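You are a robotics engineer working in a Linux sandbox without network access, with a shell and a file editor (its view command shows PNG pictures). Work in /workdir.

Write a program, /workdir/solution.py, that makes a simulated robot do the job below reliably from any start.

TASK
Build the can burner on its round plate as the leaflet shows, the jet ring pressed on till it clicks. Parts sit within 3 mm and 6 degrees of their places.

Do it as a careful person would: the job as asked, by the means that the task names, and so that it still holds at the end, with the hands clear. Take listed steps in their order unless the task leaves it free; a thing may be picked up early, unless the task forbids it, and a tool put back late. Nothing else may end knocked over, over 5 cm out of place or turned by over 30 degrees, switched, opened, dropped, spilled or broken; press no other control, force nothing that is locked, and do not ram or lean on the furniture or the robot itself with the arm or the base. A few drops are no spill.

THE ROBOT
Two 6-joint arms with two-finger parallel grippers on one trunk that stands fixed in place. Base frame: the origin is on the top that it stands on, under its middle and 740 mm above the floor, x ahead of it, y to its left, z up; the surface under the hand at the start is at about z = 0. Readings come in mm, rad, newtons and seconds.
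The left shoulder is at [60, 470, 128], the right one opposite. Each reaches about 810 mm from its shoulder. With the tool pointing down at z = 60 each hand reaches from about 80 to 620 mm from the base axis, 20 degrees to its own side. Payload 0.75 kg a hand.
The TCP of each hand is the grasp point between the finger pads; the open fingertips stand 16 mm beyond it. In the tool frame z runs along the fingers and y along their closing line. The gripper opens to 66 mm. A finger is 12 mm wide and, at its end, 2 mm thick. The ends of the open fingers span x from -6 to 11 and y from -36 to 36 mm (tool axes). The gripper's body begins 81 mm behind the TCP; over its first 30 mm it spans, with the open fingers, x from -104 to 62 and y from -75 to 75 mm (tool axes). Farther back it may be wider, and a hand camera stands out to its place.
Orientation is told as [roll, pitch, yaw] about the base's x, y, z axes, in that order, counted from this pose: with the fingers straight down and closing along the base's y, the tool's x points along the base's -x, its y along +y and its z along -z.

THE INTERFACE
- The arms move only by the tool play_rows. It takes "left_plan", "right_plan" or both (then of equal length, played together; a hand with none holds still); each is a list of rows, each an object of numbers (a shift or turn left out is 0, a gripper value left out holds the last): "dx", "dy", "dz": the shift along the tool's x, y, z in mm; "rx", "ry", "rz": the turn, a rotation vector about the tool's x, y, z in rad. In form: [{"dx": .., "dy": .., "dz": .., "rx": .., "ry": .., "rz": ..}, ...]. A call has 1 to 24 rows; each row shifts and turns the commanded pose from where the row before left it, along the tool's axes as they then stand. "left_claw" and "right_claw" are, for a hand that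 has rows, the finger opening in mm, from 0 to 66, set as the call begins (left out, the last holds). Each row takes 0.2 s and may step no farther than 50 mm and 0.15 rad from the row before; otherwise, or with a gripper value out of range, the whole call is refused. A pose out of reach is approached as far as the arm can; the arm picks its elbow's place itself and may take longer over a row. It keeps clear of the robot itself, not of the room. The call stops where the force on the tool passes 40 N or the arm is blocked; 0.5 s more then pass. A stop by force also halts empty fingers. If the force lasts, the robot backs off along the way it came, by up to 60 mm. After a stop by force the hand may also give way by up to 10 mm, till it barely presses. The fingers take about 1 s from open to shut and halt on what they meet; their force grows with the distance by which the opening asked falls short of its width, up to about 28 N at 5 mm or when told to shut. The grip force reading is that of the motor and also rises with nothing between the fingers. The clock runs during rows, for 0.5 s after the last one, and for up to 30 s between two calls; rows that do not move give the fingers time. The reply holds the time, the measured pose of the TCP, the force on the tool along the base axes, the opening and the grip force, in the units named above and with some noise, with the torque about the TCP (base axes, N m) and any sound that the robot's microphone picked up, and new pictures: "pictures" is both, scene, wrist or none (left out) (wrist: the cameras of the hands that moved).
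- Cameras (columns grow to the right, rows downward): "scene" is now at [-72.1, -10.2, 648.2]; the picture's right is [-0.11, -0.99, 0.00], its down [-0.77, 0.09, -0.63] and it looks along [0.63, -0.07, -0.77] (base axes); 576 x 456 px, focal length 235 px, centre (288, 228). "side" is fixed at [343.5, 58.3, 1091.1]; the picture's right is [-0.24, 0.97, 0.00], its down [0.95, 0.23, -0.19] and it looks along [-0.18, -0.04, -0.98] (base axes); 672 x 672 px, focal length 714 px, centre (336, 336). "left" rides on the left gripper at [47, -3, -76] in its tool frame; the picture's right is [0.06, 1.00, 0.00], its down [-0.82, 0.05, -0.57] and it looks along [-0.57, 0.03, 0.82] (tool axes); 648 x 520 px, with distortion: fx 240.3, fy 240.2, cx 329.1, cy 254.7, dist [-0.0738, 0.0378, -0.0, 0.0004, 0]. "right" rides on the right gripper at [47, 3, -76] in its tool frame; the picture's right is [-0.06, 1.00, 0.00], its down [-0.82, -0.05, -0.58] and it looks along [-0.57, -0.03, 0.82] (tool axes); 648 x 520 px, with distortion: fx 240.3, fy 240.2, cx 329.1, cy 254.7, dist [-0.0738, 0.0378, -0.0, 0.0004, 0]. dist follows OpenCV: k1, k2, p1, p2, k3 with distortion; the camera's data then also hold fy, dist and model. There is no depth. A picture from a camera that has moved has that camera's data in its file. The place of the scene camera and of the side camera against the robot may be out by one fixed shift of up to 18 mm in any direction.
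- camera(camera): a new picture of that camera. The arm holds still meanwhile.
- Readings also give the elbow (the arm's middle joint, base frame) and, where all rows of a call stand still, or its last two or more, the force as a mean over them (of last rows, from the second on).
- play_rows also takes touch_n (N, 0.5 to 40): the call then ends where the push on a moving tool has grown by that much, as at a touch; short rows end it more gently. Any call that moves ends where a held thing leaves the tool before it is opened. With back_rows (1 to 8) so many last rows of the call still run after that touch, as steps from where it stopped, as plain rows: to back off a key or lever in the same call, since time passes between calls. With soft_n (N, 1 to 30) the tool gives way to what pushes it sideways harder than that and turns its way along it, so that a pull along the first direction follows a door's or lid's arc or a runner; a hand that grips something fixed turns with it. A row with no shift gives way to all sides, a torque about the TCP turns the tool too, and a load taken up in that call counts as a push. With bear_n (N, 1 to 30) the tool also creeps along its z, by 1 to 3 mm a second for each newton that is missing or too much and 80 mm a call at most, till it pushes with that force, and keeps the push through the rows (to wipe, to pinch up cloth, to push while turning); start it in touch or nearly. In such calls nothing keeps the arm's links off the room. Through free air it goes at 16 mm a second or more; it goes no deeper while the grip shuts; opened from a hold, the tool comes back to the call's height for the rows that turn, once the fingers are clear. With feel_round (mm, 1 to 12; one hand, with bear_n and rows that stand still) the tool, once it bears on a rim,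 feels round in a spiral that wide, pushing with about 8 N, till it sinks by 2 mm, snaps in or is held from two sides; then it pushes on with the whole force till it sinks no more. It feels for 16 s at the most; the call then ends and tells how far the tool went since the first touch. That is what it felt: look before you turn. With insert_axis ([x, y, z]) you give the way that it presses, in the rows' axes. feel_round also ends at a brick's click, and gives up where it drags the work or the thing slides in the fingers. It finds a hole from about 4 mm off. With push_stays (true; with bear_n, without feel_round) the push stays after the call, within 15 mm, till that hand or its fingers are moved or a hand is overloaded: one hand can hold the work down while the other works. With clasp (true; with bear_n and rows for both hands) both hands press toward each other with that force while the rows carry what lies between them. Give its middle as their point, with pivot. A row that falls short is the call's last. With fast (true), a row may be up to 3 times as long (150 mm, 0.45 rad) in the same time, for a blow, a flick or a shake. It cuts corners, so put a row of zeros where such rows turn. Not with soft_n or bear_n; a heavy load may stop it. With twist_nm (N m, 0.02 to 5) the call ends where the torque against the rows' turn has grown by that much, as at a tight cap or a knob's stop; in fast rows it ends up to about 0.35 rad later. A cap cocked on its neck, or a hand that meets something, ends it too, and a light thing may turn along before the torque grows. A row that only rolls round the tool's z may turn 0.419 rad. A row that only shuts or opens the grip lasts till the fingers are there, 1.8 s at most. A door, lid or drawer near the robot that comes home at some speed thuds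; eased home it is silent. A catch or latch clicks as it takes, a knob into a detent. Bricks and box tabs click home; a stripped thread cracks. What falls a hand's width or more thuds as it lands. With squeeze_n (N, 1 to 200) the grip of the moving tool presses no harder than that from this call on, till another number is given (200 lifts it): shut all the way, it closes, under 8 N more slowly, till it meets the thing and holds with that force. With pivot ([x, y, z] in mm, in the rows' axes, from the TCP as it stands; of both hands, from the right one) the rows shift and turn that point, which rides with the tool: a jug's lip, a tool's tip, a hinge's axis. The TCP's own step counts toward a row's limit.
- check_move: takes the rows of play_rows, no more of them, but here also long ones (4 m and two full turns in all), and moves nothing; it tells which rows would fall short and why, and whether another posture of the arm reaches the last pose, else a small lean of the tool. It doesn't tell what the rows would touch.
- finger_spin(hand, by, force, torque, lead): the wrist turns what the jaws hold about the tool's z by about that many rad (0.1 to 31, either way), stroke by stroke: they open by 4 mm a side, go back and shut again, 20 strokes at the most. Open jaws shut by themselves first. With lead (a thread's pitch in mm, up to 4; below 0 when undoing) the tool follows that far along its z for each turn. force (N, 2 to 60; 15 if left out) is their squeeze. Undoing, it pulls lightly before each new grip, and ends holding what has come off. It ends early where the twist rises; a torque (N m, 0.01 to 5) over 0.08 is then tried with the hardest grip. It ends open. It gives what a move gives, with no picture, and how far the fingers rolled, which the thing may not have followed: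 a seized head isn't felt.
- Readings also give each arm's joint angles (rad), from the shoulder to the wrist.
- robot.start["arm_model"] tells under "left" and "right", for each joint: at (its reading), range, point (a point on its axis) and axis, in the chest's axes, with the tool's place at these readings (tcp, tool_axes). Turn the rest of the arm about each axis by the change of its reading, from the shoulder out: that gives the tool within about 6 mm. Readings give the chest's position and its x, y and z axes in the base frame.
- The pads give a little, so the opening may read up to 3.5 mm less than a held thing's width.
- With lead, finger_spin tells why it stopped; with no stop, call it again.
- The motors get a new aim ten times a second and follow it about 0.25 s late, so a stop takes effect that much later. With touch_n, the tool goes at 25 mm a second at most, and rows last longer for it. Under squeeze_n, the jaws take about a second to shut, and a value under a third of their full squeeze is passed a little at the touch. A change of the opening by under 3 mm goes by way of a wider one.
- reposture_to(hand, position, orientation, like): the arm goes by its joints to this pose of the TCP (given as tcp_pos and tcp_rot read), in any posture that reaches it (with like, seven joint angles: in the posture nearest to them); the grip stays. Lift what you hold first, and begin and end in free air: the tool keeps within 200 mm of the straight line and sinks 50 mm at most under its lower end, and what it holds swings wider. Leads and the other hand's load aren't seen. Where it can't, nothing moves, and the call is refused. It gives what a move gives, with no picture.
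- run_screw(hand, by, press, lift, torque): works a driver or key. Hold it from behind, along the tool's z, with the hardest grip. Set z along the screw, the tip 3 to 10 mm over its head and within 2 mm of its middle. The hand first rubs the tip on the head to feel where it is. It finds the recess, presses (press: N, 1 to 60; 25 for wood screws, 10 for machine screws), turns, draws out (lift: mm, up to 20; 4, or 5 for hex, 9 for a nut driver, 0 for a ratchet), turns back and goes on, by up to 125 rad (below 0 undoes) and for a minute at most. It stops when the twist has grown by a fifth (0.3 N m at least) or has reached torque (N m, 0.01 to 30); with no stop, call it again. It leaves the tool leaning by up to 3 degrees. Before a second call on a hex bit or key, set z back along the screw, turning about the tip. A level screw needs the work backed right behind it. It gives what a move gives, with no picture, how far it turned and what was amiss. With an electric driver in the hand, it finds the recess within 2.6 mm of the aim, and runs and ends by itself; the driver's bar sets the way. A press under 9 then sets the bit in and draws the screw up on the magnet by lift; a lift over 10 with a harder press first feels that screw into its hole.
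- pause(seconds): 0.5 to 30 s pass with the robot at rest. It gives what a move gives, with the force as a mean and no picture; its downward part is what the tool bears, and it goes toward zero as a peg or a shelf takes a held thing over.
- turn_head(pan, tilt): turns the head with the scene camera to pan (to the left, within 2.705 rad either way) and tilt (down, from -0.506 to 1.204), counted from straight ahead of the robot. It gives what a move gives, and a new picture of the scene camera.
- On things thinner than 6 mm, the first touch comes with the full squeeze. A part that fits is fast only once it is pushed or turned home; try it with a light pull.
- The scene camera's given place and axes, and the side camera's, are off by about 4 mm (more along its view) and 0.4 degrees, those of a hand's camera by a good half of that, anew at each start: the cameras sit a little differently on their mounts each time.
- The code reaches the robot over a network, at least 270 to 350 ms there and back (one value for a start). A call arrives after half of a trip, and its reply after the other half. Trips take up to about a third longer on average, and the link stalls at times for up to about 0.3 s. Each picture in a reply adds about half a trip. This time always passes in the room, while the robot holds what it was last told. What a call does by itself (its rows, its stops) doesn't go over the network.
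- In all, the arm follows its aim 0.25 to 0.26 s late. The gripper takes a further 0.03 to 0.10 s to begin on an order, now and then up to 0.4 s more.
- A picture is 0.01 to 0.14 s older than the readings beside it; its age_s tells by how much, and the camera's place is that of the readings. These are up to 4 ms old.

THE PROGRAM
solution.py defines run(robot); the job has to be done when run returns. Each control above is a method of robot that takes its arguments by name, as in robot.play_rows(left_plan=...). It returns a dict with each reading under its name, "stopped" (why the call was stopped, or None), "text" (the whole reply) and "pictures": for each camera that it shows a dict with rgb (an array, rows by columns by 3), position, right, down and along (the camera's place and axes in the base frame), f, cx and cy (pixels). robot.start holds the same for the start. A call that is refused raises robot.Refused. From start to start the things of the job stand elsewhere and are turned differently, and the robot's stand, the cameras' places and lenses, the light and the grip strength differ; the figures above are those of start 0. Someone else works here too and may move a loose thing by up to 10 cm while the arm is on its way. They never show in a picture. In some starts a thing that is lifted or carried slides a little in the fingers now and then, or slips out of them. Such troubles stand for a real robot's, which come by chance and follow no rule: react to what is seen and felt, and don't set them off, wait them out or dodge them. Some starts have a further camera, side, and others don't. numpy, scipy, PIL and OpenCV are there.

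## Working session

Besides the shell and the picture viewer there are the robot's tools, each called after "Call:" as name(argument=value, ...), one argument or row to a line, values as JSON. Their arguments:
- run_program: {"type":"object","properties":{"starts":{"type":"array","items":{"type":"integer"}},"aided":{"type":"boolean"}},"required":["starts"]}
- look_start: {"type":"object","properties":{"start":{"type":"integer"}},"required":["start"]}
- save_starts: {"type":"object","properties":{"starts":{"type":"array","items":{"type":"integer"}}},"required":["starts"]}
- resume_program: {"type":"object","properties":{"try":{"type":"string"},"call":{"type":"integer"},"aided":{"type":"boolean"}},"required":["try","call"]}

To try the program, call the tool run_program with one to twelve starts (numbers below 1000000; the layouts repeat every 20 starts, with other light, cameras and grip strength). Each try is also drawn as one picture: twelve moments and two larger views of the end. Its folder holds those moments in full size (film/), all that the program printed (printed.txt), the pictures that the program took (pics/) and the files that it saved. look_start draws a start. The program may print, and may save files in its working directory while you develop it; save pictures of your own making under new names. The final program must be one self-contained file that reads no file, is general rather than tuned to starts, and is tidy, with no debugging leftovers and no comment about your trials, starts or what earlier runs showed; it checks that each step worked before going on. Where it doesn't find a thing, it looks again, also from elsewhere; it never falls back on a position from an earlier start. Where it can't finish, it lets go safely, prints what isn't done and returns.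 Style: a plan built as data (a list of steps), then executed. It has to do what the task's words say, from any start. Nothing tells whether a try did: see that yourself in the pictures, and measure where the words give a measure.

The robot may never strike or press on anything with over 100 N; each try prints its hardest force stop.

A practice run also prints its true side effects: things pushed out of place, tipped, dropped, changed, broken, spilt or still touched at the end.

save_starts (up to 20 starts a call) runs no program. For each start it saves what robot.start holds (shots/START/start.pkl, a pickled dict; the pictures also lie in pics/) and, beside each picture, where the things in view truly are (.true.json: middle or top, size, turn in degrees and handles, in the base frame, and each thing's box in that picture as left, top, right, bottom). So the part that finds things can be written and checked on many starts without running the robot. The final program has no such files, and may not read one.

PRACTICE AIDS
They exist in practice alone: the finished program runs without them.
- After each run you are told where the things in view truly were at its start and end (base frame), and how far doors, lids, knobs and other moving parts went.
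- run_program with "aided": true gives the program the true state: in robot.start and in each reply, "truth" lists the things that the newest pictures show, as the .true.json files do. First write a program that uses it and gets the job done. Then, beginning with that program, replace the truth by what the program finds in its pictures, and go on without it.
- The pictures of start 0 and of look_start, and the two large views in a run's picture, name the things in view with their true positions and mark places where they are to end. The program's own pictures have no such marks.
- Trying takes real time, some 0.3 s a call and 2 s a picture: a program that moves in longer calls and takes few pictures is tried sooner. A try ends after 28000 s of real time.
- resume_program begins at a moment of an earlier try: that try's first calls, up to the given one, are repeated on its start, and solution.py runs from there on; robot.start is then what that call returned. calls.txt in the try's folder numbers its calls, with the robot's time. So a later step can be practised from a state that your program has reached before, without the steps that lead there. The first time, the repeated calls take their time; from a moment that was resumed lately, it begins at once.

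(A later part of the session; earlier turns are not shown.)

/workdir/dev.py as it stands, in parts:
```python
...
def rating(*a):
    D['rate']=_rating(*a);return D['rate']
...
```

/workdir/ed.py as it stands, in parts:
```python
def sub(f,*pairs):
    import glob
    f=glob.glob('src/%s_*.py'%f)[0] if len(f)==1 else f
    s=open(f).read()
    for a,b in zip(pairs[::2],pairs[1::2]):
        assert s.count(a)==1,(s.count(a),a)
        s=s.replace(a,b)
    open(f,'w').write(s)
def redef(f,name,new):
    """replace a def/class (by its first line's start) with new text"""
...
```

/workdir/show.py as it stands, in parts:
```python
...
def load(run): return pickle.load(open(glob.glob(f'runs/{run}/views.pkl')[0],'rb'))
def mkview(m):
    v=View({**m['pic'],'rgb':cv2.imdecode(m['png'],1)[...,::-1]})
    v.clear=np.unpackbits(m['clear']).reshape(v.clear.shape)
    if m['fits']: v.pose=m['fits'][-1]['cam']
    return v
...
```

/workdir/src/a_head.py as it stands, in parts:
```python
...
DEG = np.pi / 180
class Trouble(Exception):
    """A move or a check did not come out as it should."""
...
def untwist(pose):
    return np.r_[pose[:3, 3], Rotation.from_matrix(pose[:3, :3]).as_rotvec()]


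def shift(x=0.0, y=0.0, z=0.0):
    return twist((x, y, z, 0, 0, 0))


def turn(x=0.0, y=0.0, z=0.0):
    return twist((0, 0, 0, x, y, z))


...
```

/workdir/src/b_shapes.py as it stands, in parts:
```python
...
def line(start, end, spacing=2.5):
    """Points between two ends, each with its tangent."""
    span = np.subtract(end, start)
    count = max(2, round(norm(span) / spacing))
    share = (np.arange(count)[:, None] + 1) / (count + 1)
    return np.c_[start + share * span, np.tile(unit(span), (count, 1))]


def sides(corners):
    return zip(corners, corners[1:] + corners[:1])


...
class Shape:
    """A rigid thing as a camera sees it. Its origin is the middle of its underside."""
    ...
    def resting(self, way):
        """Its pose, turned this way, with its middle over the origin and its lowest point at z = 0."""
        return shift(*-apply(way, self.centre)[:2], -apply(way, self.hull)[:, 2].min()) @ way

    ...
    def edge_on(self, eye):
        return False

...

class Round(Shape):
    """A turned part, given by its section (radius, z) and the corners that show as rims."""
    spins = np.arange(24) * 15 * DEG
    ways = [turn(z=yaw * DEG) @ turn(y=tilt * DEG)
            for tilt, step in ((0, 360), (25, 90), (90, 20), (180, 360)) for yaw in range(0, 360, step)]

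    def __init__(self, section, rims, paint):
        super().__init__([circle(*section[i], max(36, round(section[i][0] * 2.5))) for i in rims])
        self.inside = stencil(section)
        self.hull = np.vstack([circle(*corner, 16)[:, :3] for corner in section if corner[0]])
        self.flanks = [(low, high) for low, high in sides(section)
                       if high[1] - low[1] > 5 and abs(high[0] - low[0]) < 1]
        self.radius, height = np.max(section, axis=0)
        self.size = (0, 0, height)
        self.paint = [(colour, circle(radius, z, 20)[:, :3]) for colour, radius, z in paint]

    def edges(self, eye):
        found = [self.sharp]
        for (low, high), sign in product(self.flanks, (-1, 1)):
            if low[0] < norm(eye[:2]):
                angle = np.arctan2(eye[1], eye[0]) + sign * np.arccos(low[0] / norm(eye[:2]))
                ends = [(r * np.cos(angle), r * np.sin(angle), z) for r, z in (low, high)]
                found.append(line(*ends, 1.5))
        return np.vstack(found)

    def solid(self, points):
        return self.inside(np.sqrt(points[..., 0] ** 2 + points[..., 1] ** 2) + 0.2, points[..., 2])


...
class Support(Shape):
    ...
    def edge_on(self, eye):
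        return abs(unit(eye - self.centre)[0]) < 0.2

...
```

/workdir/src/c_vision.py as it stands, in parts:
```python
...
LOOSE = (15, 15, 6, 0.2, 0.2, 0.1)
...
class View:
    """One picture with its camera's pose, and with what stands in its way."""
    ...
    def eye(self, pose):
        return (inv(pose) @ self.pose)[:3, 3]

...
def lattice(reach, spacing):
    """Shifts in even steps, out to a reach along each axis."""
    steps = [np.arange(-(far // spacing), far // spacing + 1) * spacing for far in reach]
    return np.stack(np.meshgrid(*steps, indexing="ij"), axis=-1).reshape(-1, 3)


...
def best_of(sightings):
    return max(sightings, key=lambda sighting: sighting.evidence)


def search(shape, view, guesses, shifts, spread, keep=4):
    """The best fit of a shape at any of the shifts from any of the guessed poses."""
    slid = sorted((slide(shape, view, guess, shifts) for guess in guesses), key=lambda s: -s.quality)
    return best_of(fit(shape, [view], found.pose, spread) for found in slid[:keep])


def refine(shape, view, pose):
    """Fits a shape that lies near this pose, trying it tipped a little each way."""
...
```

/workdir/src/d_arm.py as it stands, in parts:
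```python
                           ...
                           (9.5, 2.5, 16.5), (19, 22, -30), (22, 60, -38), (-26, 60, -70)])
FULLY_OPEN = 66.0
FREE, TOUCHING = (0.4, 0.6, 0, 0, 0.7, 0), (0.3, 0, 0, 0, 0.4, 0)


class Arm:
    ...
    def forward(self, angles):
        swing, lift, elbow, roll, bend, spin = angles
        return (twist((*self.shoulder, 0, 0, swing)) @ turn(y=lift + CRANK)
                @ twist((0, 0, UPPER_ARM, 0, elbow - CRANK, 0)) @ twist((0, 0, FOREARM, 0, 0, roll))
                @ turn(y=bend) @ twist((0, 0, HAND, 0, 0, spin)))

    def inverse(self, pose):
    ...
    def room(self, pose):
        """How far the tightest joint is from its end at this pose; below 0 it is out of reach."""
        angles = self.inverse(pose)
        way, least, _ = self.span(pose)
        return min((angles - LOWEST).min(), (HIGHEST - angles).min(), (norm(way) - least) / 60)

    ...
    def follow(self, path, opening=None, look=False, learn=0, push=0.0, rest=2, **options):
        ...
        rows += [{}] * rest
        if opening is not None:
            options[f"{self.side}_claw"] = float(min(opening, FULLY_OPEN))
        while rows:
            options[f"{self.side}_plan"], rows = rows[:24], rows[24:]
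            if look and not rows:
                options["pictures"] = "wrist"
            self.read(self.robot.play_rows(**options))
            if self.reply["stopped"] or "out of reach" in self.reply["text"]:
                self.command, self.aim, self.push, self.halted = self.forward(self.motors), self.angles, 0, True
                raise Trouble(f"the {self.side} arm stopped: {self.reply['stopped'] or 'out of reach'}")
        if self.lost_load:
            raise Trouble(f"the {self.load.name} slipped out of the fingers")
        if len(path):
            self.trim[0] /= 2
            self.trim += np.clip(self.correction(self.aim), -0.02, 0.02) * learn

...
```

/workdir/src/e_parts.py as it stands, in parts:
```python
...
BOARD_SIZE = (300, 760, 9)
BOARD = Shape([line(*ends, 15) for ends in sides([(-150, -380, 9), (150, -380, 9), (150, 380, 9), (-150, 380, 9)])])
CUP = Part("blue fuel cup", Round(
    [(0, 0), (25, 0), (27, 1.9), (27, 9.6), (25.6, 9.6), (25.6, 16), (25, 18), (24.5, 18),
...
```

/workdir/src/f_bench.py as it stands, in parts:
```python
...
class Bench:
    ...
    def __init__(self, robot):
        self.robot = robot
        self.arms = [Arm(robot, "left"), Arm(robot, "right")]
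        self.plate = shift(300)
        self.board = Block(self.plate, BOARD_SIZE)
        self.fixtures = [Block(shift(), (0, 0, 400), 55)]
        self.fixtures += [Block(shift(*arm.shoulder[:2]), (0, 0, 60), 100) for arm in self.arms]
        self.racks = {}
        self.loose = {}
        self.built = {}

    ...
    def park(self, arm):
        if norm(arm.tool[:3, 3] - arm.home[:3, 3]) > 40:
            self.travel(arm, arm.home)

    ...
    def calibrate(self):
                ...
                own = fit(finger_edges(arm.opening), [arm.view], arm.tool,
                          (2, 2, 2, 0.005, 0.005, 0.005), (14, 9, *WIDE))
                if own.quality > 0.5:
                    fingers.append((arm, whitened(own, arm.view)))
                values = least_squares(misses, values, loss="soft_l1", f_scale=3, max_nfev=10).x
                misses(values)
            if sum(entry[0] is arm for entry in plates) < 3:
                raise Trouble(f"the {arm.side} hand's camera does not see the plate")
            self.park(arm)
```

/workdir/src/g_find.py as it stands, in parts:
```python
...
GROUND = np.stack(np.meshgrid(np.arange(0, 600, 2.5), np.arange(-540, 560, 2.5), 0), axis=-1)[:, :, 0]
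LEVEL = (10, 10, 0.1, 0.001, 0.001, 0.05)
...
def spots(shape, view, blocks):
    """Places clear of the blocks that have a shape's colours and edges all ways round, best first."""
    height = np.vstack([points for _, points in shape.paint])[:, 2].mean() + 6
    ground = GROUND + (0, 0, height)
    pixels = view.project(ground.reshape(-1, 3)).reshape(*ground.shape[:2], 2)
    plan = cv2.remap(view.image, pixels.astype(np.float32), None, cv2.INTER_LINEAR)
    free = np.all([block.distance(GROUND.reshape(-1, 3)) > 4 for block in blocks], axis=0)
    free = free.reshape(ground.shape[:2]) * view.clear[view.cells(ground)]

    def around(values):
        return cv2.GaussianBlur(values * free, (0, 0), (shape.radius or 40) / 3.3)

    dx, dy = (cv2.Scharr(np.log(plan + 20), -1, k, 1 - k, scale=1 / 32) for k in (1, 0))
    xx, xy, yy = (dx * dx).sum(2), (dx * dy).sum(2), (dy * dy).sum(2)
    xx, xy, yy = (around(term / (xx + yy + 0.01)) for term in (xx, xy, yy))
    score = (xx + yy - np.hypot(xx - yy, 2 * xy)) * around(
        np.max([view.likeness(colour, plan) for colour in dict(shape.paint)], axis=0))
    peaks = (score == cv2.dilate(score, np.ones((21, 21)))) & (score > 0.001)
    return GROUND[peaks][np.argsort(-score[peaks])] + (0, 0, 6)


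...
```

```bash
cd /workdir && cat dev.py build.py ed.py lg.py show.py
```

```text
# ---- development hooks
import pickle, time, traceback, zlib
np.set_printoptions(precision=2,suppress=True,linewidth=200)
NAMES={id(PLATE):'plate',**{id(p.shape):n for n,p in dict(cup=CUP,wick=WICK,wall=WALL,ring=RING,plug=PLUG,steel=STEEL,brass=BRASS).items()}}
D=dict(n=0,views=[],log=[],b=None,ctx=[],t=0)
def note(*a): D['log'].append('%3d %4.0fs '%(D['n'],D['t'])+' '.join(str(x) for x in a))
def v6(T): return untwist(T)*[1,1,1,57.3,57.3,57.3]
def nm(p): return NAMES.get(id(getattr(p,'shape',p)),'other')
class Rec:
    def __init__(s,r): s._r=r; s.start=r.start; s.Refused=r.Refused
    def __getattr__(s,k):
        f=getattr(s._r,k)
        def g(**a):
            r=f(**a); D['n']+=1; D['t']=r.get('time',D['t']); D['r']=r
            for sd in 'left','right':
                if sd+'_plan' in a: D['F']=r[sd+'_contact_force'][2]
            extra=[l for l in r['text'].split('\n') if not l.startswith(('time','left_','right_','chest','head','picture','left joints','right joints'))]
            if r['stopped'] or extra and extra!=['taken']: note('!!',k,r['stopped'],extra)
            return r
        return g
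_vinit=View.__init__
def vinit(s,p):
    _vinit(s,p)
    s.meta=dict(n=D['n'],pic={k:v for k,v in p.items() if k!='rgb'},png=cv2.imencode('.png',s.rgb[...,::-1],[16,1])[1],fits=[],ctx=list(D['ctx']),truth=D.get('r',{}).get('truth'))
    s.meta['clear']=s.clear; D['views'].append(s.meta)
View.__init__=vinit
_fit=fit
def fit(shape,views,guess,spread,*a,**k):
    r=_fit(shape,views,guess,spread,*a,**k)
    for v in views: v.meta['fits'].append(dict(shape=nm(shape),cam=v.pose.copy(),guess=guess,pose=r.pose,q=r.quality,n=r.points,bl=[(nm(a),b) for a,b in v.blockers],ctx=D['ctx'][-1] if D['ctx'] else ''))
    return r
def qs(v):
    o={}
    for f in v.meta['fits']: o[f['shape']]=max(o.get(f['shape'],(0,99)),(round(float(f['q']),2),f['n']),key=lambda x:(x[0]-.2)*x[1])
    return ' '.join('%s %.2f/%d'%(k,*x) for k,x in o.items())
def wrap(cls,name,after=None):
    f=getattr(cls,name,None)
    if f is None: return
    def g(s,*a,**k):
        D['ctx'].append(name)
        try: r=f(s,*a,**k)
        except Trouble as e:
            if not hasattr(e,'seen'): note('TROUBLE in',name,e); e.seen=1
            raise
        finally: D['ctx'].pop()
        if after:
            try: after(s,r,*a)
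            except Exception as e: note('hook',name,repr(e))
        return r
    setattr(cls,name,g)
def grip_text(h):
    t=inv(h); return 'tip %s lean %.0f'%(apply(t,np.array([2.5,0,16.])),np.degrees(np.arctan2(t[1,2],-t[2,2])))
wrap(Builder,'calibrate',lambda s,r:[note('cal',a.side,a.offsets*57.3,v6(inv(CAMERA_MOUNTS[a.side])@a.mount),v6(s.plate)) for a in s.arms])
def where(s,p): return '%s %s ax %s'%(nm(p),apply(s.loose[p],p.shape.centre).round(),(s.loose[p][:3,2]*57.3).round())
_detect=detect
def detect(shape,view,blocks,any_way=False):
    r=_detect(shape,view,blocks,any_way)
    if any_way: note('detect',nm(shape),*['%.2f %s t%.0f'%(x,p[:3,3].round(),tilt_of(p)/DEG) for x,p in r[:2]])
    D['det']=D.get('det',{});D['det'][nm(shape)]=r[0][0] if r else 0
    return r
_rating=rating
def rating(*a):
    D['rate']=_rating(*a);return D['rate']
wrap(Builder,'take_stock',lambda s,r,*_:note('stock',*['%s %s %.2f'%(nm(p),x[:2,3].round(),D['det'][nm(p)]) for p,x in s.loose.items()]))
wrap(Builder,'examine',lambda s,r,a,p,*_:note('examine',nm(p),apply(s.loose[p],p.shape.centre),'axis',s.loose[p][:2,2]*57.3,qs(a.view)))
wrap(Builder,'choose_grip',lambda s,r,p,*_:note('grip',nm(p),r and r[0] and (r[0].side,grip_text(r[1]))))
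_fl=Builder.follow_load
def fl(s,a,vs):
    h=a.held;p=a.load;D['ctx'].append('in_hand');_fl(s,a,vs);D['ctx'].pop();r=a.held
    note('held',nm(p),'w',a.opening,'d',v6(inv(h)@r),'rel',(inv(s.plate@shift(*p.seat[:3,3]))@a.tool@r)[:3,3],(inv(s.plate)@a.tool@r)[:2,2]*57.3,'pl',v6(s.plate)[[0,1,2,5]],'F',D['F'],' | '.join(qs(v) for v in vs))
Builder.follow_load=fl
wrap(Builder,'check',lambda s,r,p,*_:note('check',nm(p),p in s.built,v6(inv(p.seat)@(s.built[p] if p in s.built else inv(s.plate)@s.loose[p])),'rate %.2f'%D['rate']))
wrap(Builder,'sight',lambda s,r,p,*_:note('sight',nm(p),v6(inv(s.plate@p.seat)@r.pose),'%.2f'%r.quality))
D['arm']=[]
wrap(Arm,'follow',lambda s,r,*a:D['arm'].append(dict(n=D['n'],side=s.side,cmd=s.inverse(s.command),q=s.motors,aim=s.aim-s.offsets,trim=s.trim.copy(),push=s.push,F=s.reply.get(s.side+'_contact_force'),tool=s.tool,ctx=list(D['ctx']))))
for _n in 'pick insert press let_go locate survey travel recover put_down'.split(): wrap(Builder,_n)
PLAN=[(a,getattr(Builder,b.__name__),c) for a,b,c in PLAN]
_run=run
def run(robot):
    t=time.process_time()
    try: _run(Rec(robot))
    except Exception: print(traceback.format_exc()[-900:])
    note('cpu',time.process_time()-t)
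    open('log.txt','w').write('\n'.join(D['log'])+'\n')
    for m in D['views']:
        m['clear']=np.packbits(m['clear']);o={}
        for f in sorted(m['fits'],key=lambda f:(f['q']-.2)*f['n']): o[f['shape']]=f
        m['fits']=list(o.values())
    pickle.dump(D['arm'],open('arm.pkl','wb'))
    pickle.dump(D['views'],open('views.pkl','wb'))
import sys,glob
# usage: build.py [extra files appended]   (-core: leave out the job)
args=sys.argv[1:]
files=sorted(glob.glob('src/?_*.py'))
if '-core' in args: args.remove('-core'); files=files[:4]
out='solution.py'
if '-o' in args: i=args.index('-o'); out=args[i+1]; del args[i:i+2]
open(out,'w').write('\n\n'.join(open(f).read() for f in files+args))
def sub(f,*pairs):
    import glob
    f=glob.glob('src/%s_*.py'%f)[0] if len(f)==1 else f
    s=open(f).read()
    for a,b in zip(pairs[::2],pairs[1::2]):
        assert s.count(a)==1,(s.count(a),a)
        s=s.replace(a,b)
    open(f,'w').write(s)
def redef(f,name,new):
    """replace a def/class (by its first line's start) with new text"""
    import glob,re
    f=glob.glob('src/%s_*.py'%f)[0] if len(f)==1 else f
    L=open(f).read().split('\n')
    I=[i for i,l in enumerate(L) if re.match(r'\s*(def|class) %s\b'%name,l)]
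    assert len(I)==1,(name,I)
    i=I[0];ind=len(L[i])-len(L[i].lstrip());j=i+1
    while j<len(L) and (not L[j].strip() or len(L[j])-len(L[j].lstrip())>ind): j+=1
    while not L[j-1].strip(): j-=1
    L[i:j]=new.strip('\n').split('\n') if new.strip() else []
    if not new.strip(): del L[i-1]
    open(f,'w').write('\n'.join(L))
import sys,re,glob
# lg.py run from to [pattern]: compact log
f=glob.glob(f'runs/{sys.argv[1]}/log.txt')[0];a,b=int(sys.argv[2]),int(sys.argv[3]);pat=sys.argv[4] if len(sys.argv)>4 else ''
for l in open(f):
    try: n=int(l.split()[0])
    except: continue
    if a<=n<=b and re.search(pat,l):
        l=re.sub(r' pl \[[^\]]*\]','',l)
        l=re.sub(r'\[([-\d\.e\+ ]+)\]',lambda m:'['+' '.join(('%.1f'%float(x)).replace('-0.0','0').replace('0.0','0') if abs(float(x))<10 else '%.1f'%float(x) for x in m.group(1).split())+']',l)
        l=re.sub(r'^\s*(\d+)\s+\d+s',r'\1',l)
        print(l.strip()[:210])
import sys,pickle,glob
from solution import *
from plot import grid
import solution as S
SH={n:(PLATE if n=='plate' else getattr(S,n.upper()).shape) for n in 'plate cup wick wall ring plug steel brass'.split()}
def load(run): return pickle.load(open(glob.glob(f'runs/{run}/views.pkl')[0],'rb'))
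def mkview(m):
    v=View({**m['pic'],'rgb':cv2.imdecode(m['png'],1)[...,::-1]})
    v.clear=np.unpackbits(m['clear']).reshape(v.clear.shape)
    if m['fits']: v.pose=m['fits'][-1]['cam']
    return v
def bestfits(m):
    o={}
    for f in m['fits']:
        if f['shape'] in SH and (f['shape'] not in o or f['q']>o[f['shape']]['q']): o[f['shape']]=f
    return o
def overlay(v,items,label='',size=420,full=False):
    pts=[]
    for sh,pose,cam,bl in items:
        v.pose=cam;v.blockers=bl;e=v.shown_edges(sh,pose)
        if len(e): pts.append((v.trace(e,pose)[0],sh))
    main=[p for p,sh in pts if sh is not PLATE] or [p for p,sh in pts]
    if full or not main: c=np.array(v.rgb.shape[1::-1])/2;h=c[0]
    else:
        a=np.vstack(main);c=(a.max(0)+a.min(0))/2;h=(a.max(0)-a.min(0)).max()/2+22
    k=size/2/h;M=np.array([[k,0,size/2-k*c[0]],[0,k,size/2*(.8 if full else 1)-k*c[1]]])
    im=cv2.warpAffine((255*(v.rgb[...,::-1]/255)**.75).astype(np.uint8),M,(size,int(size*(.8 if full else 1))),flags=cv2.INTER_CUBIC)
    for p,sh in pts:
        for x in p@M[:,:2].T+M[:,2]: cv2.circle(im,tuple(np.round(x*16).astype(int)),14,(255,255,0) if sh is PLATE else (0,255,0),-1,cv2.LINE_AA,4)
    cv2.putText(im,label,(3,13),0,.45,(0,0,255),1);return im
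def tile(m,label='',**k):
    v=mkview(m);B=bestfits(m)
    return overlay(v,[(SH[n],f['pose'],f['cam'],[(SH[a],b) for a,b in f['bl'] if a in SH]) for n,f in B.items()],label+'%d '%m['n']+' '.join('%s %.2f'%(n,f['q']) for n,f in B.items()),**k)
if __name__=='__main__':
    a=sys.argv[1:];full='-f' in a;a=[x for x in a if x!='-f'];ims=[]
    for x in a:
        if 'start' in x: V=load(x)
        else: ims+=[tile(m,full=full,size=648 if full else 400) for m in V if m['n']==int(x)]
    grid(ims,min(len(ims),3 if full else 4),'v/a.png')
```

```bash
cd /workdir && ls runs | tail -8 && grep -n "plug\|TROUBLE\|!!" runs/017*start0*/log.txt | grep -v stock | cut -c1-230 | head -40
```

```text
016_start4
016_start5
016_start6
016_start9
017_start0
017_start2
017_start4
017_start7
5: 17   76s detect plug 0.17 [ 498. -290.   15.] t81 0.16 [286. 340.  14.] t90
7: 19   86s detect plug 0.26 [ 376. -167.   16.] t21 0.23 [ 416. -217.    2.] t20
9: 22  103s detect plug 0.22 [ 397. -250.   13.] t35 0.18 [ 394. -202.   16.] t35
11: 25  116s detect plug 0.22 [ 590. -336.   28.] t88 0.17 [464. -29.  15.] t18
13: 26  123s detect plug 0.19 [494. 223.   7.] t29 0.15 [ 437. -273.   10.] t24
15: 28  132s detect plug 0.18 [467. 245.  11.] t17 0.15 [265.  16.   6.] t20
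17: 29  141s detect plug 0.20 [495. 211.  21.] t160 0.17 [462. -13.  16.] t16
19: 30  148s detect plug 0.18 [500. 243.   6.] t29 0.15 [440. 334.  18.] t30
21: 33  162s detect plug 0.21 [ 342. -192.    4.] t21 0.19 [338.  47.  20.] t23
23: 34  169s detect plug 0.26 [ 355. -233.   18.] t27 0.22 [ 409. -217.    7.] t25
25: 35  175s detect plug 0.18 [ 389. -227.   18.] t32 0.17 [ 492. -264.   17.] t90
27: 36  183s detect plug 0.23 [ 435. -162.   20.] t34 0.17 [495. -12.   8.] t31
29: 38  192s detect plug 0.21 [ 368. -229.   15.] t17 0.18 [427. -88.  20.] t165
31: 39  201s detect plug 0.21 [ 511. -305.   -0.] t3 0.20 [ 339. -244.    4.] t29
33: 40  208s detect plug 0.32 [ 515. -306.   -4.] t2 0.18 [ 458. -247.   23.] t89
35: 41  216s detect plug 0.49 [ 507. -305.   -1.] t4 0.21 [ 432. -236.   26.] t90
131:145  511s !! play_rows None ['heard: snap']
135:149  525s detect plug 0.50 [ 507. -305.   -0.] t4 0.25 [ 457. -239.   26.] t88
136:149  525s grip plug ('right', 'tip [-0.   -1.55 12.05] lean -18')
137:151  538s examine plug [ 505.62 -305.61   11.34] axis [ 2.1  -0.01] plug 0.69/131
138:151  538s TROUBLE in pick the right hand cannot get at the brass filler plug
140:154  550s detect plug 0.49 [ 507. -305.   -1.] t4 0.22 [ 433. -232.   22.] t90
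141:154  550s grip plug ('right', 'tip [-0.   -1.55 12.05] lean -18')
142:156  562s examine plug [ 505.74 -305.8    11.61] axis [ 1.94 -0.51] plug 0.65/131
143:156  562s TROUBLE in pick the right hand cannot get at the brass filler plug
145:159  575s detect plug 0.49 [ 507. -305.   -1.] t4 0.21 [ 432. -235.   25.] t90
146:159  575s grip plug ('right', 'tip [-0.   -1.55 12.05] lean -18')
147:161  587s examine plug [ 505.61 -305.88   11.65] axis [ 2.36 -0.87] plug 0.68/128
148:161  587s TROUBLE in pick the right hand cannot get at the brass filler plug
150:164  600s detect plug 0.49 [ 507. -305.   -1.] t3 0.27 [ 440. -117.   22.] t91
151:164  600s grip plug ('right', 'tip [-0.   -1.55 12.05] lean -18')
152:166  612s examine plug [ 505.41 -305.94   11.62] axis [1.19 0.12] plug 0.71/132
153:166  612s TROUBLE in pick the right hand cannot get at the brass filler plug
155:169  624s detect plug 0.49 [ 507. -305.   -0.] t4 0.21 [ 432. -234.   27.] t91
156:169  624s grip plug ('right', 'tip [-0.   -1.55 12.05] lean -18')
157:171  636s examine plug [ 505.49 -305.75   11.74] axis [ 2.49 -0.91] plug 0.72/131
158:172  639s examine plug [ 505.49 -306.04   11.26] axis [ 5.32 -2.37] plug 0.75/124
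159:174  648s examine plug [ 505.44 -305.81   11.41] axis [ 3.69 -0.79] plug 0.74/125
160:176  656s examine plug [ 505.64 -305.92   11.87] axis [3.08 0.06] plug 0.68/121
161:177  658s examine plug [ 505.82 -305.79   11.87] axis [2.92 0.14] plug 0.70/121
```

```bash
cd /workdir && python3 lg.py '017_start0' 177 200 | cut -c1-200| head -24; cat > t2.py <<'E'
import pickle,numpy as np
np.set_printoptions(precision=2,suppress=True,linewidth=200)
A=pickle.load(open('runs/017_start0/arm.pkl','rb'))
for a in A:
    if 176<=a['n']<=186: print(a['n'],a['side'],'cmd',a['cmd'],'q',a['q'],'tool',a['tool'][:3,3],a['ctx'])
E
python3 t2.py; cat shots/0/pics/*scene*.true.json | python3 -c "
import json,sys
d=json.load(sys.stdin)
for t in (d if isinstance(d,list) else d.get('things',d)): print(t)" | cut -c1-260
```

```text
177 examine plug [505.8 -305.8 11.9] axis [2.9 0.1] plug 0.70/121
178 held plug w 12.7 d [-0.9 -0.8 -0.1 -1.3 -0.4 0] rel [204.5 -289.4 -49.4] [2.0 -0.7] F 5.3 plug 0.75/68
179 held plug w 12.7 d [-0.1 -0.2 0.1 -0.7 0 0] rel [206.2 -295.1 -21.8] [1.8 -5.6] F -5.9 plug 0.78/71
182 held plug w 12.7 d [0.1 0 -0.6 -0.4 0 0] rel [-60.8 -67.4 57.1] [-0.2 -5.2] F 4.1 plate 0.69/267 plug 0.76/72
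183 held plug w 12.7 d [0 0 -0.1 -0.2 0 0] rel [-60.2 -67.1 49.1] [-0.3 -5.3] F 4.6 plate 0.69/266 plug 0.77/72
184 held plug w 12.7 d [0 0 0 0 0 0] rel [-53.5 -65.1 37.4] [-0.2 -5.5] F 3.8 plate 0.70/263 plug 0.77/72
185 held plug w 12.7 d [0 0 0.1 0 0 0] rel [-50.6 -62.9 15.6] [-0.3 -5.1] F 3.6 plate 0.70/264 plug 0.76/72
186 held plug w 12.7 d [0 0 0 0 0 0] rel [-50.5 -63.3 23.9] [0 -4.8] F -7.2 plate 0.72/261 plug 0.76/72
187 held plug w 12.7 d [0 0 0 0 0 0] rel [-51.4 -60.6 21.8] [-0.3 -5.4] F 1.0 plate 0.71/267 plug 0.77/72
188 held plug w 12.7 d [0 0 0.1 0.1 0 0] rel [-49.1 -56.6 15.1] [-0.4 -6.7] F 3.3 plate 0.72/269 plug 0.77/72
189 held plug w 12.7 d [0 0 0 0 0 0] rel [-49.1 -57.8 20.2] [-0.1 -5.9] F -6.3 plate 0.72/267 plug 0.77/72
190 held plug w 12.7 d [0 0 0 0 0 0] rel [-49.5 -54.5 18.5] [-0.3 -6.9] F 3.1 plate 0.72/265 plug 0.78/72
191 held plug w 12.7 d [0 0 0 0 0 0] rel [-48.3 -50.0 11.8] [-0.5 -7.7] F 3.8 plate 0.72/269 plug 0.77/72
192 held plug w 12.7 d [0 0 0 0 -0.1 0] rel [-48.7 -51.0 18.9] [-0.2 -7.4] F -5.9 plate 0.73/274 plug 0.78/72
193 held plug w 12.4 d [0 0 0 0 -0.1 0] rel [-47.9 -47.5 18.0] [-0.5 -8.3] F 3.2 plate 0.72/281 plug 0.77/71
194 held plug w 12.4 d [0 0 0.1 0 0 0] rel [-46.8 -43.9 9.1] [-0.7 -8.8] F 4.6 plate 0.71/284 plug 0.76/71
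195 held plug w 12.4 d [0 0 -0.1 0 -0.1 0] rel [-46.7 -45.1 16.4] [-0.5 -8.6] F -5.8 plate 0.71/282 plug 0.76/71
196 held plug w 12.4 d [0 -0.1 0 -0.1 -0.1 0] rel [-47.6 -42.1 13.6] [-0.9 -9.3] F 1.8 plate 0.71/285 plug 0.77/71
197 held plug w 12.4 d [0 0 0.1 -0.1 0 0] rel [-46.1 -37.1 11.6] [-1.1 -10.6] F 4.8 plate 0.73/284 plug 0.76/71
198 held plug w 12.4 d [0 0 -0.1 0.1 -0.1 0] rel [-45.5 -38.0 18.8] [-0.6 -10.5] F -6.3 plate 0.73/283 plug 0.76/71
199 held plug w 12.4 d [0 0 0 -0.1 0 0] rel [-45.4 -35.6 17.3] [-0.9 -11.1] F 2.7 plate 0.74/281 plug 0.77/71
200 held plug w 12.4 d [0 0 0.1 -0.1 0 0] rel [-44.1 -31.7 8.4] [-1.1 -11.9] F 4.6 plate 0.73/285 plug 0.77/73
176 right cmd [0.32 0.37 1.75 0.14 0.74 2.78] q [0.23 0.39 1.75 0.35 0.78 2.34] tool [ 502.78 -317.63   35.37] ['pick']
177 right cmd [0.33 0.38 1.76 0.12 0.7  2.79] q [0.24 0.39 1.76 0.34 0.74 2.33] tool [ 506.47 -316.94   31.17] ['pick']
178 right cmd [0.33 0.38 1.76 0.12 0.7  2.79] q [0.24 0.39 1.76 0.34 0.74 2.34] tool [ 505.54 -316.27   30.79] ['pick']
179 right cmd [0.25 0.32 1.72 0.31 0.81 2.38] q [0.16 0.39 1.69 0.48 0.92 1.99] tool [ 508.72 -325.53   57.62] ['pick']
182 right cmd [ 1.21  0.75  0.81 -0.3   1.71 -0.92] q [ 1.27  0.28  1.53 -0.3   1.37 -0.97] tool [240.45 -84.56 138.15] ['insert', 'travel']
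183 right cmd [ 1.2   0.74  0.85 -0.3   1.68 -0.91] q [ 1.27  0.29  1.55 -0.3   1.33 -0.97] tool [240.86 -84.41 130.26] ['insert']
184 right cmd [ 1.19  0.75  0.87 -0.29  1.64 -0.9 ] q [ 1.26  0.31  1.55 -0.3   1.3  -0.97] tool [247.49 -82.2  118.67] ['insert']
185 right cmd [ 1.19  0.78  0.89 -0.29  1.61 -0.9 ] q [ 1.26  0.35  1.57 -0.31  1.26 -0.95] tool [250.33 -79.85  96.94] ['insert']
186 right cmd [ 1.19  0.76  0.85 -0.3   1.64 -0.91] q [ 1.25  0.34  1.55 -0.3   1.29 -0.97] tool [250.57 -80.25 105.14] ['insert']
{'name': 'blue fuel cup', 'centre': [452.0, -77.0, 18.0], 'size': [53.0, 53.0, 18.0], 'yaw': 64.0, 'tilt': 0, 'foot_top_z': [9.0, 27.0], 'box': [280, 218, 295, 232]}
{'name': 'black felt wick', 'centre': [207.0, 198.0, 22.0], 'size': [45.0, 45.0, 26.0], 'yaw': -5.0, 'tilt': 0, 'foot_top_z': [9.0, 35.0], 'box': [189, 291, 208, 310]}
{'name': 'copper inner wall', 'centre': [271.0, 321.0, 26.0], 'size': [35.0, 35.0, 34.0], 'yaw': -178.0, 'tilt': 0, 'foot_top_z': [9.0, 43.0], 'box': [148, 275, 166, 291]}
{'name': 'brass filler plug', 'centre': [510.0, -305.0, 11.0], 'size': [37.0, 37.0, 20.0], 'yaw': -63.0, 'tilt': 4, 'foot_top_z': [-1.0, 23.0]}
{'name': 'steel pot support', 'centre': [355.0, -220.0, 48.0], 'size': [110.0, 2.0, 78.0], 'yaw': -90.0, 'tilt': 2, 'foot_top_z': [9.0, 87.0], 'box': [318, 228, 355, 245]}
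{'name': 'brass pot support', 'centre': [430.0, -220.0, 48.0], 'size': [110.0, 2.0, 78.0], 'yaw': -90.0, 'tilt': 2, 'foot_top_z': [9.0, 87.0], 'box': [314, 211, 348, 227]}
{'name': 'red jet ring', 'centre': [177.0, -158.0, 21.0], 'size': [55.0, 55.0, 30.0], 'yaw': -20.0, 'tilt': 12, 'foot_top_z': [-2.0, 43.0], 'box': [318, 286, 339, 308]}
{'name': 'steel priming plate', 'centre': [309.0, -20.0, 20.0], 'size': [128.0, 128.0, 21.0], 'yaw': -90.0, 'tilt': 0, 'foot_top_z': [9.0, 30.0], 'box': [254, 244, 296, 282]}
{'name': 'can burner board', 'centre': [344.0, -20.0, 12.0], 'size': [760.0, 300.0, 23.0], 'yaw': -90.0, 'tilt': 0, 'foot_top_z': [0.0, 23.0], 'box': [138, 211, 407, 315]}
{'name': 'can burner leaflet', 'centre': [617.0, 46.0, 133.0], 'size': [420.0, 193.0, 265.0], 'yaw': -90.0, 'tilt': 0, 'foot_top_z': [0.0, 265.0], 'box': [184, 124, 309, 221]}
```

```bash
cd /workdir && cat > t2.py <<'E'
import pickle,numpy as np
np.set_printoptions(precision=2,suppress=True,linewidth=200)
A=pickle.load(open('runs/017_start0/arm.pkl','rb'))
for a in A:
    if 140<=a['n']<=176: print(a['n'],a['side'],'cmd',a['cmd'],'q',a['q'],'aim',a['aim'],a['ctx'])
E
python3 t2.py; grep -n '!!' runs/017_start0/log.txt | cut -c1-250; sed -n 170,174p runs/017_start0/calls.txt | cut -c1-300
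```

```text
140 right cmd [ 1.08  0.6   1.09 -0.01  1.42 -0.04] q [ 1.07  0.6   1.11 -0.01  1.41 -0.03] aim [ 1.08  0.6   1.1  -0.01  1.41 -0.03] ['press', 'travel']
141 right cmd [ 1.08  0.6   1.12 -0.01  1.39 -0.03] q [ 1.08  0.61  1.12 -0.01  1.39 -0.03] aim [ 1.08  0.61  1.12 -0.01  1.39 -0.03] ['press']
142 right cmd [ 1.08  0.61  1.13 -0.01  1.37 -0.03] q [ 1.08  0.61  1.14 -0.01  1.37 -0.03] aim [ 1.08  0.61  1.13 -0.01  1.37 -0.03] ['press']
143 right cmd [ 1.08  0.61  1.15 -0.01  1.35 -0.04] q [ 1.08  0.62  1.15 -0.01  1.35 -0.03] aim [ 1.08  0.61  1.15 -0.01  1.35 -0.03] ['press']
144 right cmd [ 1.08  0.62  1.16 -0.01  1.33 -0.04] q [ 1.08  0.62  1.16 -0.01  1.33 -0.03] aim [ 1.08  0.62  1.16 -0.01  1.33 -0.03] ['press']
145 right cmd [ 1.08  0.62  1.16 -0.01  1.33 -0.04] q [ 1.08  0.62  1.17 -0.01  1.33 -0.03] aim [ 1.08  0.62  1.16 -0.01  1.33 -0.03] ['press']
146 right cmd [ 1.08  0.62  1.16 -0.01  1.33 -0.04] q [ 1.08  0.62  1.16 -0.01  1.33 -0.03] aim [ 1.08  0.62  1.16 -0.01  1.33 -0.03] ['press']
147 right cmd [ 1.08  0.57  1.09 -0.01  1.42 -0.03] q [ 1.08  0.61  1.11 -0.01  1.42 -0.03] aim [ 1.08  0.6   1.1  -0.01  1.42 -0.03] ['press']
148 right cmd [ 1.15  0.2   1.71 -0.22  0.78  0.43] q [ 1.14  0.23  1.7  -0.2   0.79  0.42] aim [ 1.15  0.22  1.71 -0.21  0.78  0.43] ['press', 'check', 'travel']
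149 right cmd [ 0.28 -0.08  2.3   0.42  0.23 -0.58] q [ 0.28 -0.08  2.3   0.41  0.23 -0.57] aim [ 0.28 -0.08  2.3   0.42  0.22 -0.58] ['locate', 'travel']
151 right cmd [0.32 0.32 1.69 0.11 0.85 2.83] q [0.31 0.33 1.69 0.11 0.86 2.84] aim [0.32 0.33 1.7  0.11 0.85 2.83] ['pick', 'travel']
152 right cmd [0.31 0.26 1.61 0.1  0.98 2.86] q [0.31 0.29 1.62 0.1  0.98 2.85] aim [0.31 0.28 1.62 0.1  0.97 2.85] ['recover']
154 right cmd [ 0.28 -0.11  2.3   0.41  0.23 -0.56] q [ 0.28 -0.08  2.3   0.4   0.24 -0.55] aim [ 0.28 -0.09  2.3   0.41  0.23 -0.56] ['locate', 'travel']
156 right cmd [0.32 0.32 1.69 0.11 0.84 2.83] q [0.32 0.33 1.69 0.11 0.85 2.84] aim [0.32 0.33 1.7  0.11 0.84 2.83] ['pick', 'travel']
157 right cmd [0.31 0.26 1.61 0.1  0.97 2.86] q [0.31 0.28 1.63 0.1  0.97 2.85] aim [0.32 0.28 1.62 0.1  0.97 2.86] ['recover']
159 right cmd [ 0.28 -0.11  2.3   0.41  0.24 -0.56] q [ 0.28 -0.09  2.3   0.41  0.24 -0.57] aim [ 0.28 -0.09  2.3   0.41  0.23 -0.56] ['locate', 'travel']
161 right cmd [0.32 0.32 1.69 0.1  0.85 2.83] q [0.32 0.33 1.69 0.1  0.85 2.83] aim [0.32 0.33 1.69 0.1  0.85 2.83] ['pick', 'travel']
162 right cmd [0.31 0.26 1.61 0.09 0.97 2.85] q [0.31 0.29 1.63 0.1  0.97 2.84] aim [0.32 0.28 1.62 0.1  0.97 2.85] ['recover']
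164 right cmd [ 0.28 -0.11  2.3   0.41  0.24 -0.56] q [ 0.28 -0.09  2.3   0.4   0.24 -0.56] aim [ 0.28 -0.09  2.3   0.41  0.23 -0.56] ['locate', 'travel']
166 right cmd [0.32 0.32 1.69 0.11 0.84 2.83] q [0.32 0.33 1.69 0.11 0.85 2.84] aim [0.32 0.33 1.7  0.11 0.84 2.83] ['pick', 'travel']
167 right cmd [0.31 0.25 1.62 0.1  0.97 2.86] q [0.31 0.28 1.63 0.1  0.97 2.85] aim [0.32 0.28 1.63 0.1  0.96 2.86] ['recover']
169 right cmd [ 0.28 -0.11  2.3   0.41  0.24 -0.56] q [ 0.28 -0.08  2.3   0.41  0.24 -0.57] aim [ 0.28 -0.09  2.3   0.41  0.23 -0.56] ['locate', 'travel']
171 right cmd [0.32 0.32 1.69 0.11 0.85 2.83] q [0.32 0.33 1.69 0.1  0.86 2.84] aim [0.32 0.33 1.7  0.11 0.84 2.83] ['pick', 'travel']
172 right cmd [0.32 0.34 1.75 0.13 0.75 2.8 ] q [0.32 0.35 1.75 0.13 0.75 2.8 ] aim [0.32 0.34 1.75 0.13 0.75 2.8 ] ['pick']
174 right cmd [ 0.38  0.37  1.71 -0.06  0.81 -2.79] q [0.29 0.36 1.75 0.14 0.77 3.06] aim [ 0.38  0.38  1.71 -0.06  0.8  -2.79] ['pick']
176 right cmd [0.32 0.37 1.75 0.14 0.74 2.78] q [0.23 0.39 1.75 0.35 0.78 2.34] aim [0.31 0.38 1.75 0.14 0.74 2.78] ['pick']
131:145  511s !! play_rows None ['heard: snap']
170 632.8 s play_rows
171 636.4 s play_rows
172 639.2 s play_rows
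173 645.3 s play_rows
174 647.5 s play_rows
```

```bash
cd /workdir && cat > t3.py <<'E'
import glob,json,pickle
from show import *
W=Shape([line(*ends, 8) for ends in sides([(0,-210,0),(0,210,0),(0,210,297),(0,-210,297)])])
for r in sorted(glob.glob('runs/01[67]_*')):
    V=load(r[5:]); s=int(r.split('start')[1])
    m=[m for m in V if 'dist' not in m['pic']]
    if not m: continue
    v=mkview(m[0])
    T={t['name']:t for t in json.load(open(glob.glob(f'shots/{s%20}/pics/*scene*.true.json')[0]))}
    b=T['can burner board']['centre'];l=T['can burner leaflet']
    g=shift(b[0]+173,b[1])@turn(y=27*DEG)
    f=search(W,v,[g],lattice((24,130,0),4),LEVEL)
    print(r,f.pose[:3,3],f.quality,f.points,l['centre'],l['size'],l['yaw'],b)
for s in range(20):
    st=pickle.load(open(f'shots/{s}/start.pkl','rb'));v=View(st['pictures']['scene'])
    T={t['name']:t for t in json.load(open(glob.glob(f'shots/{s%20}/pics/*scene*.true.json')[0]))}
    b=T['can burner board']['centre'];l=T['can burner leaflet']
    g=shift(b[0]+173,b[1])@turn(y=27*DEG)
    f=search(W,v,[g],lattice((24,130,0),4),LEVEL)
    print(s,f.pose[:2,3]-l['centre'][:2]+(l['size'][1]/2,0),round(f.quality,2),f.points,l['centre'],l['size'],l['yaw'],b)
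E
OMP_NUM_THREADS=1 python3 t3.py
```

```text
Traceback (most recent call last):
  File "/workdir/t3.py", line 9, in <module>
    T={t['name']:t for t in json.load(open(glob.glob(f'shots/{s%20}/pics/*scene*.true.json')[0]))}
       ~^^^^^^^^
TypeError: string indices must be integers, not 'str'
```

```bash
cd /workdir && sed -i "s/\.true\.json')\[0\]))}/.true.json')[0]))['things']}/" t3.py && OMP_NUM_THREADS=1 python3 t3.py
```

```text
runs/017_start0 [525.98  53.97   3.57] 0.6517035134727398 178 [617.0, 46.0, 133.0] [420.0, 193.0, 265.0] -90.0 [344.0, -20.0, 12.0]
runs/017_start2 [518.79  21.71   7.22] 0.6752305071462379 178 [619.0, 24.0, 133.0] [420.0, 193.0, 265.0] -91.0 [344.0, -20.0, 12.0]
runs/017_start4 [522.78  96.94   5.21] 0.6135106112529407 178 [604.0, 80.0, 133.0] [420.0, 193.0, 265.0] -90.0 [344.0, 80.0, 12.0]
runs/017_start7 [470.25  94.25   4.45] 0.5979151481268976 178 [554.0, 80.0, 133.0] [420.0, 193.0, 265.0] -90.0 [294.0, 80.0, 12.0]
0 [4.2  9.11] 0.51 178 [617.0, 46.0, 133.0] [420.0, 193.0, 265.0] -90.0 [344.0, -20.0, 12.0]
1 [16.28 -0.09] 0.56 178 [566.0, 35.0, 133.0] [420.0, 193.0, 265.0] -89.0 [294.0, 30.0, 12.0]
2 [-4.8  -2.69] 0.66 166 [619.0, 24.0, 133.0] [420.0, 193.0, 265.0] -91.0 [344.0, -20.0, 12.0]
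3 [15.23  1.17] 0.54 178 [610.0, -46.0, 133.0] [420.0, 193.0, 265.0] -89.0 [344.0, 30.0, 12.0]
4 [13.18 16.37] 0.52 178 [604.0, 80.0, 133.0] [420.0, 193.0, 265.0] -90.0 [344.0, 80.0, 12.0]
5 [11.53  6.91] 0.53 178 [607.0, -8.0, 133.0] [420.0, 193.0, 265.0] -90.0 [344.0, -20.0, 12.0]
6 [ 3.94 12.97] 0.53 178 [610.0, -30.0, 133.0] [420.0, 193.0, 265.0] -88.0 [344.0, -20.0, 12.0]
7 [12.57 14.09] 0.58 178 [554.0, 80.0, 133.0] [420.0, 193.0, 265.0] -90.0 [294.0, 80.0, 12.0]
8 [15.86  8.58] 0.57 178 [554.0, 80.0, 133.0] [420.0, 193.0, 265.0] -90.0 [294.0, 80.0, 12.0]
9 [0.14 3.71] 0.48 178 [611.0, -8.0, 133.0] [420.0, 193.0, 265.0] -92.0 [344.0, -20.0, 12.0]
10 [-22.98  -0.38] 0.46 178 [522.0, 23.0, 133.0] [420.0, 193.0, 265.0] -90.0 [244.0, 30.0, 12.0]
11 [-2.4  16.22] 0.5 178 [620.0, 53.0, 133.0] [420.0, 193.0, 265.0] -91.0 [344.0, 80.0, 12.0]
12 [ 7.43 -5.02] 0.62 178 [558.0, 43.0, 133.0] [420.0, 193.0, 265.0] -91.0 [294.0, 30.0, 12.0]
13 [  3.8  -15.75] 0.57 143 [514.0, 17.0, 133.0] [420.0, 193.0, 265.0] -89.0 [244.0, -20.0, 12.0]
14 [18.18 -3.19] 0.59 178 [611.0, 111.0, 133.0] [420.0, 193.0, 265.0] -92.0 [344.0, 80.0, 12.0]
15 [-7.91 11.87] 0.61 178 [517.0, -39.0, 133.0] [420.0, 193.0, 265.0] -91.0 [244.0, -20.0, 12.0]
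16 [-3.46 20.86] 0.35 178 [617.0, -1.0, 133.0] [420.0, 193.0, 265.0] -91.0 [344.0, 80.0, 12.0]
17 [-4.49 -5.44] 0.55 178 [610.0, -14.0, 133.0] [420.0, 193.0, 265.0] -89.0 [344.0, -20.0, 12.0]
18 [ 9.55 16.  ] 0.53 178 [509.0, 88.0, 133.0] [420.0, 193.0, 265.0] -90.0 [244.0, 30.0, 12.0]
19 [10.11 -2.77] 0.62 122 [610.0, 95.0, 133.0] [420.0, 193.0, 265.0] -89.0 [344.0, 80.0, 12.0]
```

```bash
cd /workdir && cat > e1.py <<'E'
from ed import *
sub('b','''    ways = [turn(z=yaw * DEG) @ turn(y=tilt * DEG)
            for tilt, step in ((0, 360), (25, 90), (90, 20), (180, 360)) for yaw in range(0, 360, step)]''',
'''    ways = [turn(z=yaw * DEG) @ turn(y=tilt * DEG)
            for tilt, step in ((0, 360), (14, 90), (30, 90), (90, 20), (180, 360))
            for yaw in range(0, 360, step)]''',
'''class Round(Shape):''','''def rectangle(length, width, z=0.0):
    corners = [(x * length / 2, y * width / 2, z) for x, y in ((-1, -1), (1, -1), (1, 1), (-1, 1))]
    return Shape([line(*ends, 10) for ends in sides(corners)])


class Round(Shape):''')
sub('e','''BOARD = Shape([line(*ends, 15) for ends in sides([(-150, -380, 9), (150, -380, 9), (150, 380, 9), (-150, 380, 9)])])
''','''BOARD = rectangle(*BOARD_SIZE)
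LEAFLET = rectangle(297, 420)
LEAFLET_FROM_BOARD = shift(173) @ turn(y=-63 * DEG) @ shift(148.5)
''')
sub('d','''        angles = self.inverse(pose)
        way, least, _''','''        angles = self.inverse(pose) - self.offsets
        way, least, _''',
'''            if self.reply["stopped"] or "out of reach" in self.reply["text"]:
                self.command, self.aim, self.push, self.halted = self.forward(self.motors), self.angles, 0, True
                raise Trouble(f"the {self.side} arm stopped: {self.reply['stopped'] or 'out of reach'}")
''','''            astray = not rows and norm(untwist(inv(self.tool) @ self.forward(self.aim)) / ASTRAY) > 1
            if self.reply["stopped"] or astray:
                self.command, self.aim = self.forward(self.motors), self.angles
                self.push, self.halted = 0, True
                raise Trouble(f"the {self.side} arm stopped: {self.reply['stopped'] or 'short of its aim'}")
''','''FULLY_OPEN = 66.0
''','''FULLY_OPEN = 66.0
ASTRAY = np.repeat((35, 0.15), 3)
''')
sub('f','''        self.racks = {}
''','''        self.head_error = shift()
        self.racks = {}
''','''            self.park(arm)
''','''            self.park(arm)
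        self.head_error = shift(*(self.plate - rough)[:3, 3])
''')
redef('g','detect','''
def detect(shape, view, blocks, any_way=False, hints=()):
    """Where a shape may be: pairs of a rating and a pose, best first."""
    reach = 20 if shape.radius else 44
    found = []
    for spot in [*hints, *spots(shape, view, blocks)[:10 if any_way else 16]]:
        guesses = [shift(*spot[:2], 6) @ shape.resting(way) for way in (shape.ways if any_way else [turn()])]
        seen = search(shape, view, guesses, lattice((reach, reach, 0), 2), LOOSE, keep=6)
        if any_way and seen.quality > 0.3:
            seen = best_of([seen, refine(shape, view, seen.pose)])
        if seen.points > 70 and not shape.edge_on(view.eye(seen.pose)):
            found.append((rating(shape, view, seen), seen.pose))
    return sorted(found, key=lambda pair: -pair[0])
''')
sub('g','''    return GROUND[peaks][np.argsort(-score[peaks])] + (0, 0, 6)''','''    return GROUND[peaks][np.argsort(-score[peaks])]''')
E
python3 e1.py; grep -n "out of reach" -r runs/017*/log.txt | cut -c1-330 | head -3
```

```text
runs/017_start2/log.txt:78: 84  314s !! play_rows None ['left hand out of reach, approached as far as the arm can: row 15 (row 15: joint 5 at its end (1 is at the shoulder); short by 7.0 mm and 0.0 rad)']
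runs/017_start2/log.txt:79: 84  314s TROUBLE in follow the left arm stopped: out of reach
runs/017_start2/log.txt:80: 85  316s !! play_rows None ['left hand out of reach, approached as far as the arm can: row 1 (row 1: joint 5 at its end (1 is at the shoulder); short by 9.0 mm and 0.0 rad)']
```

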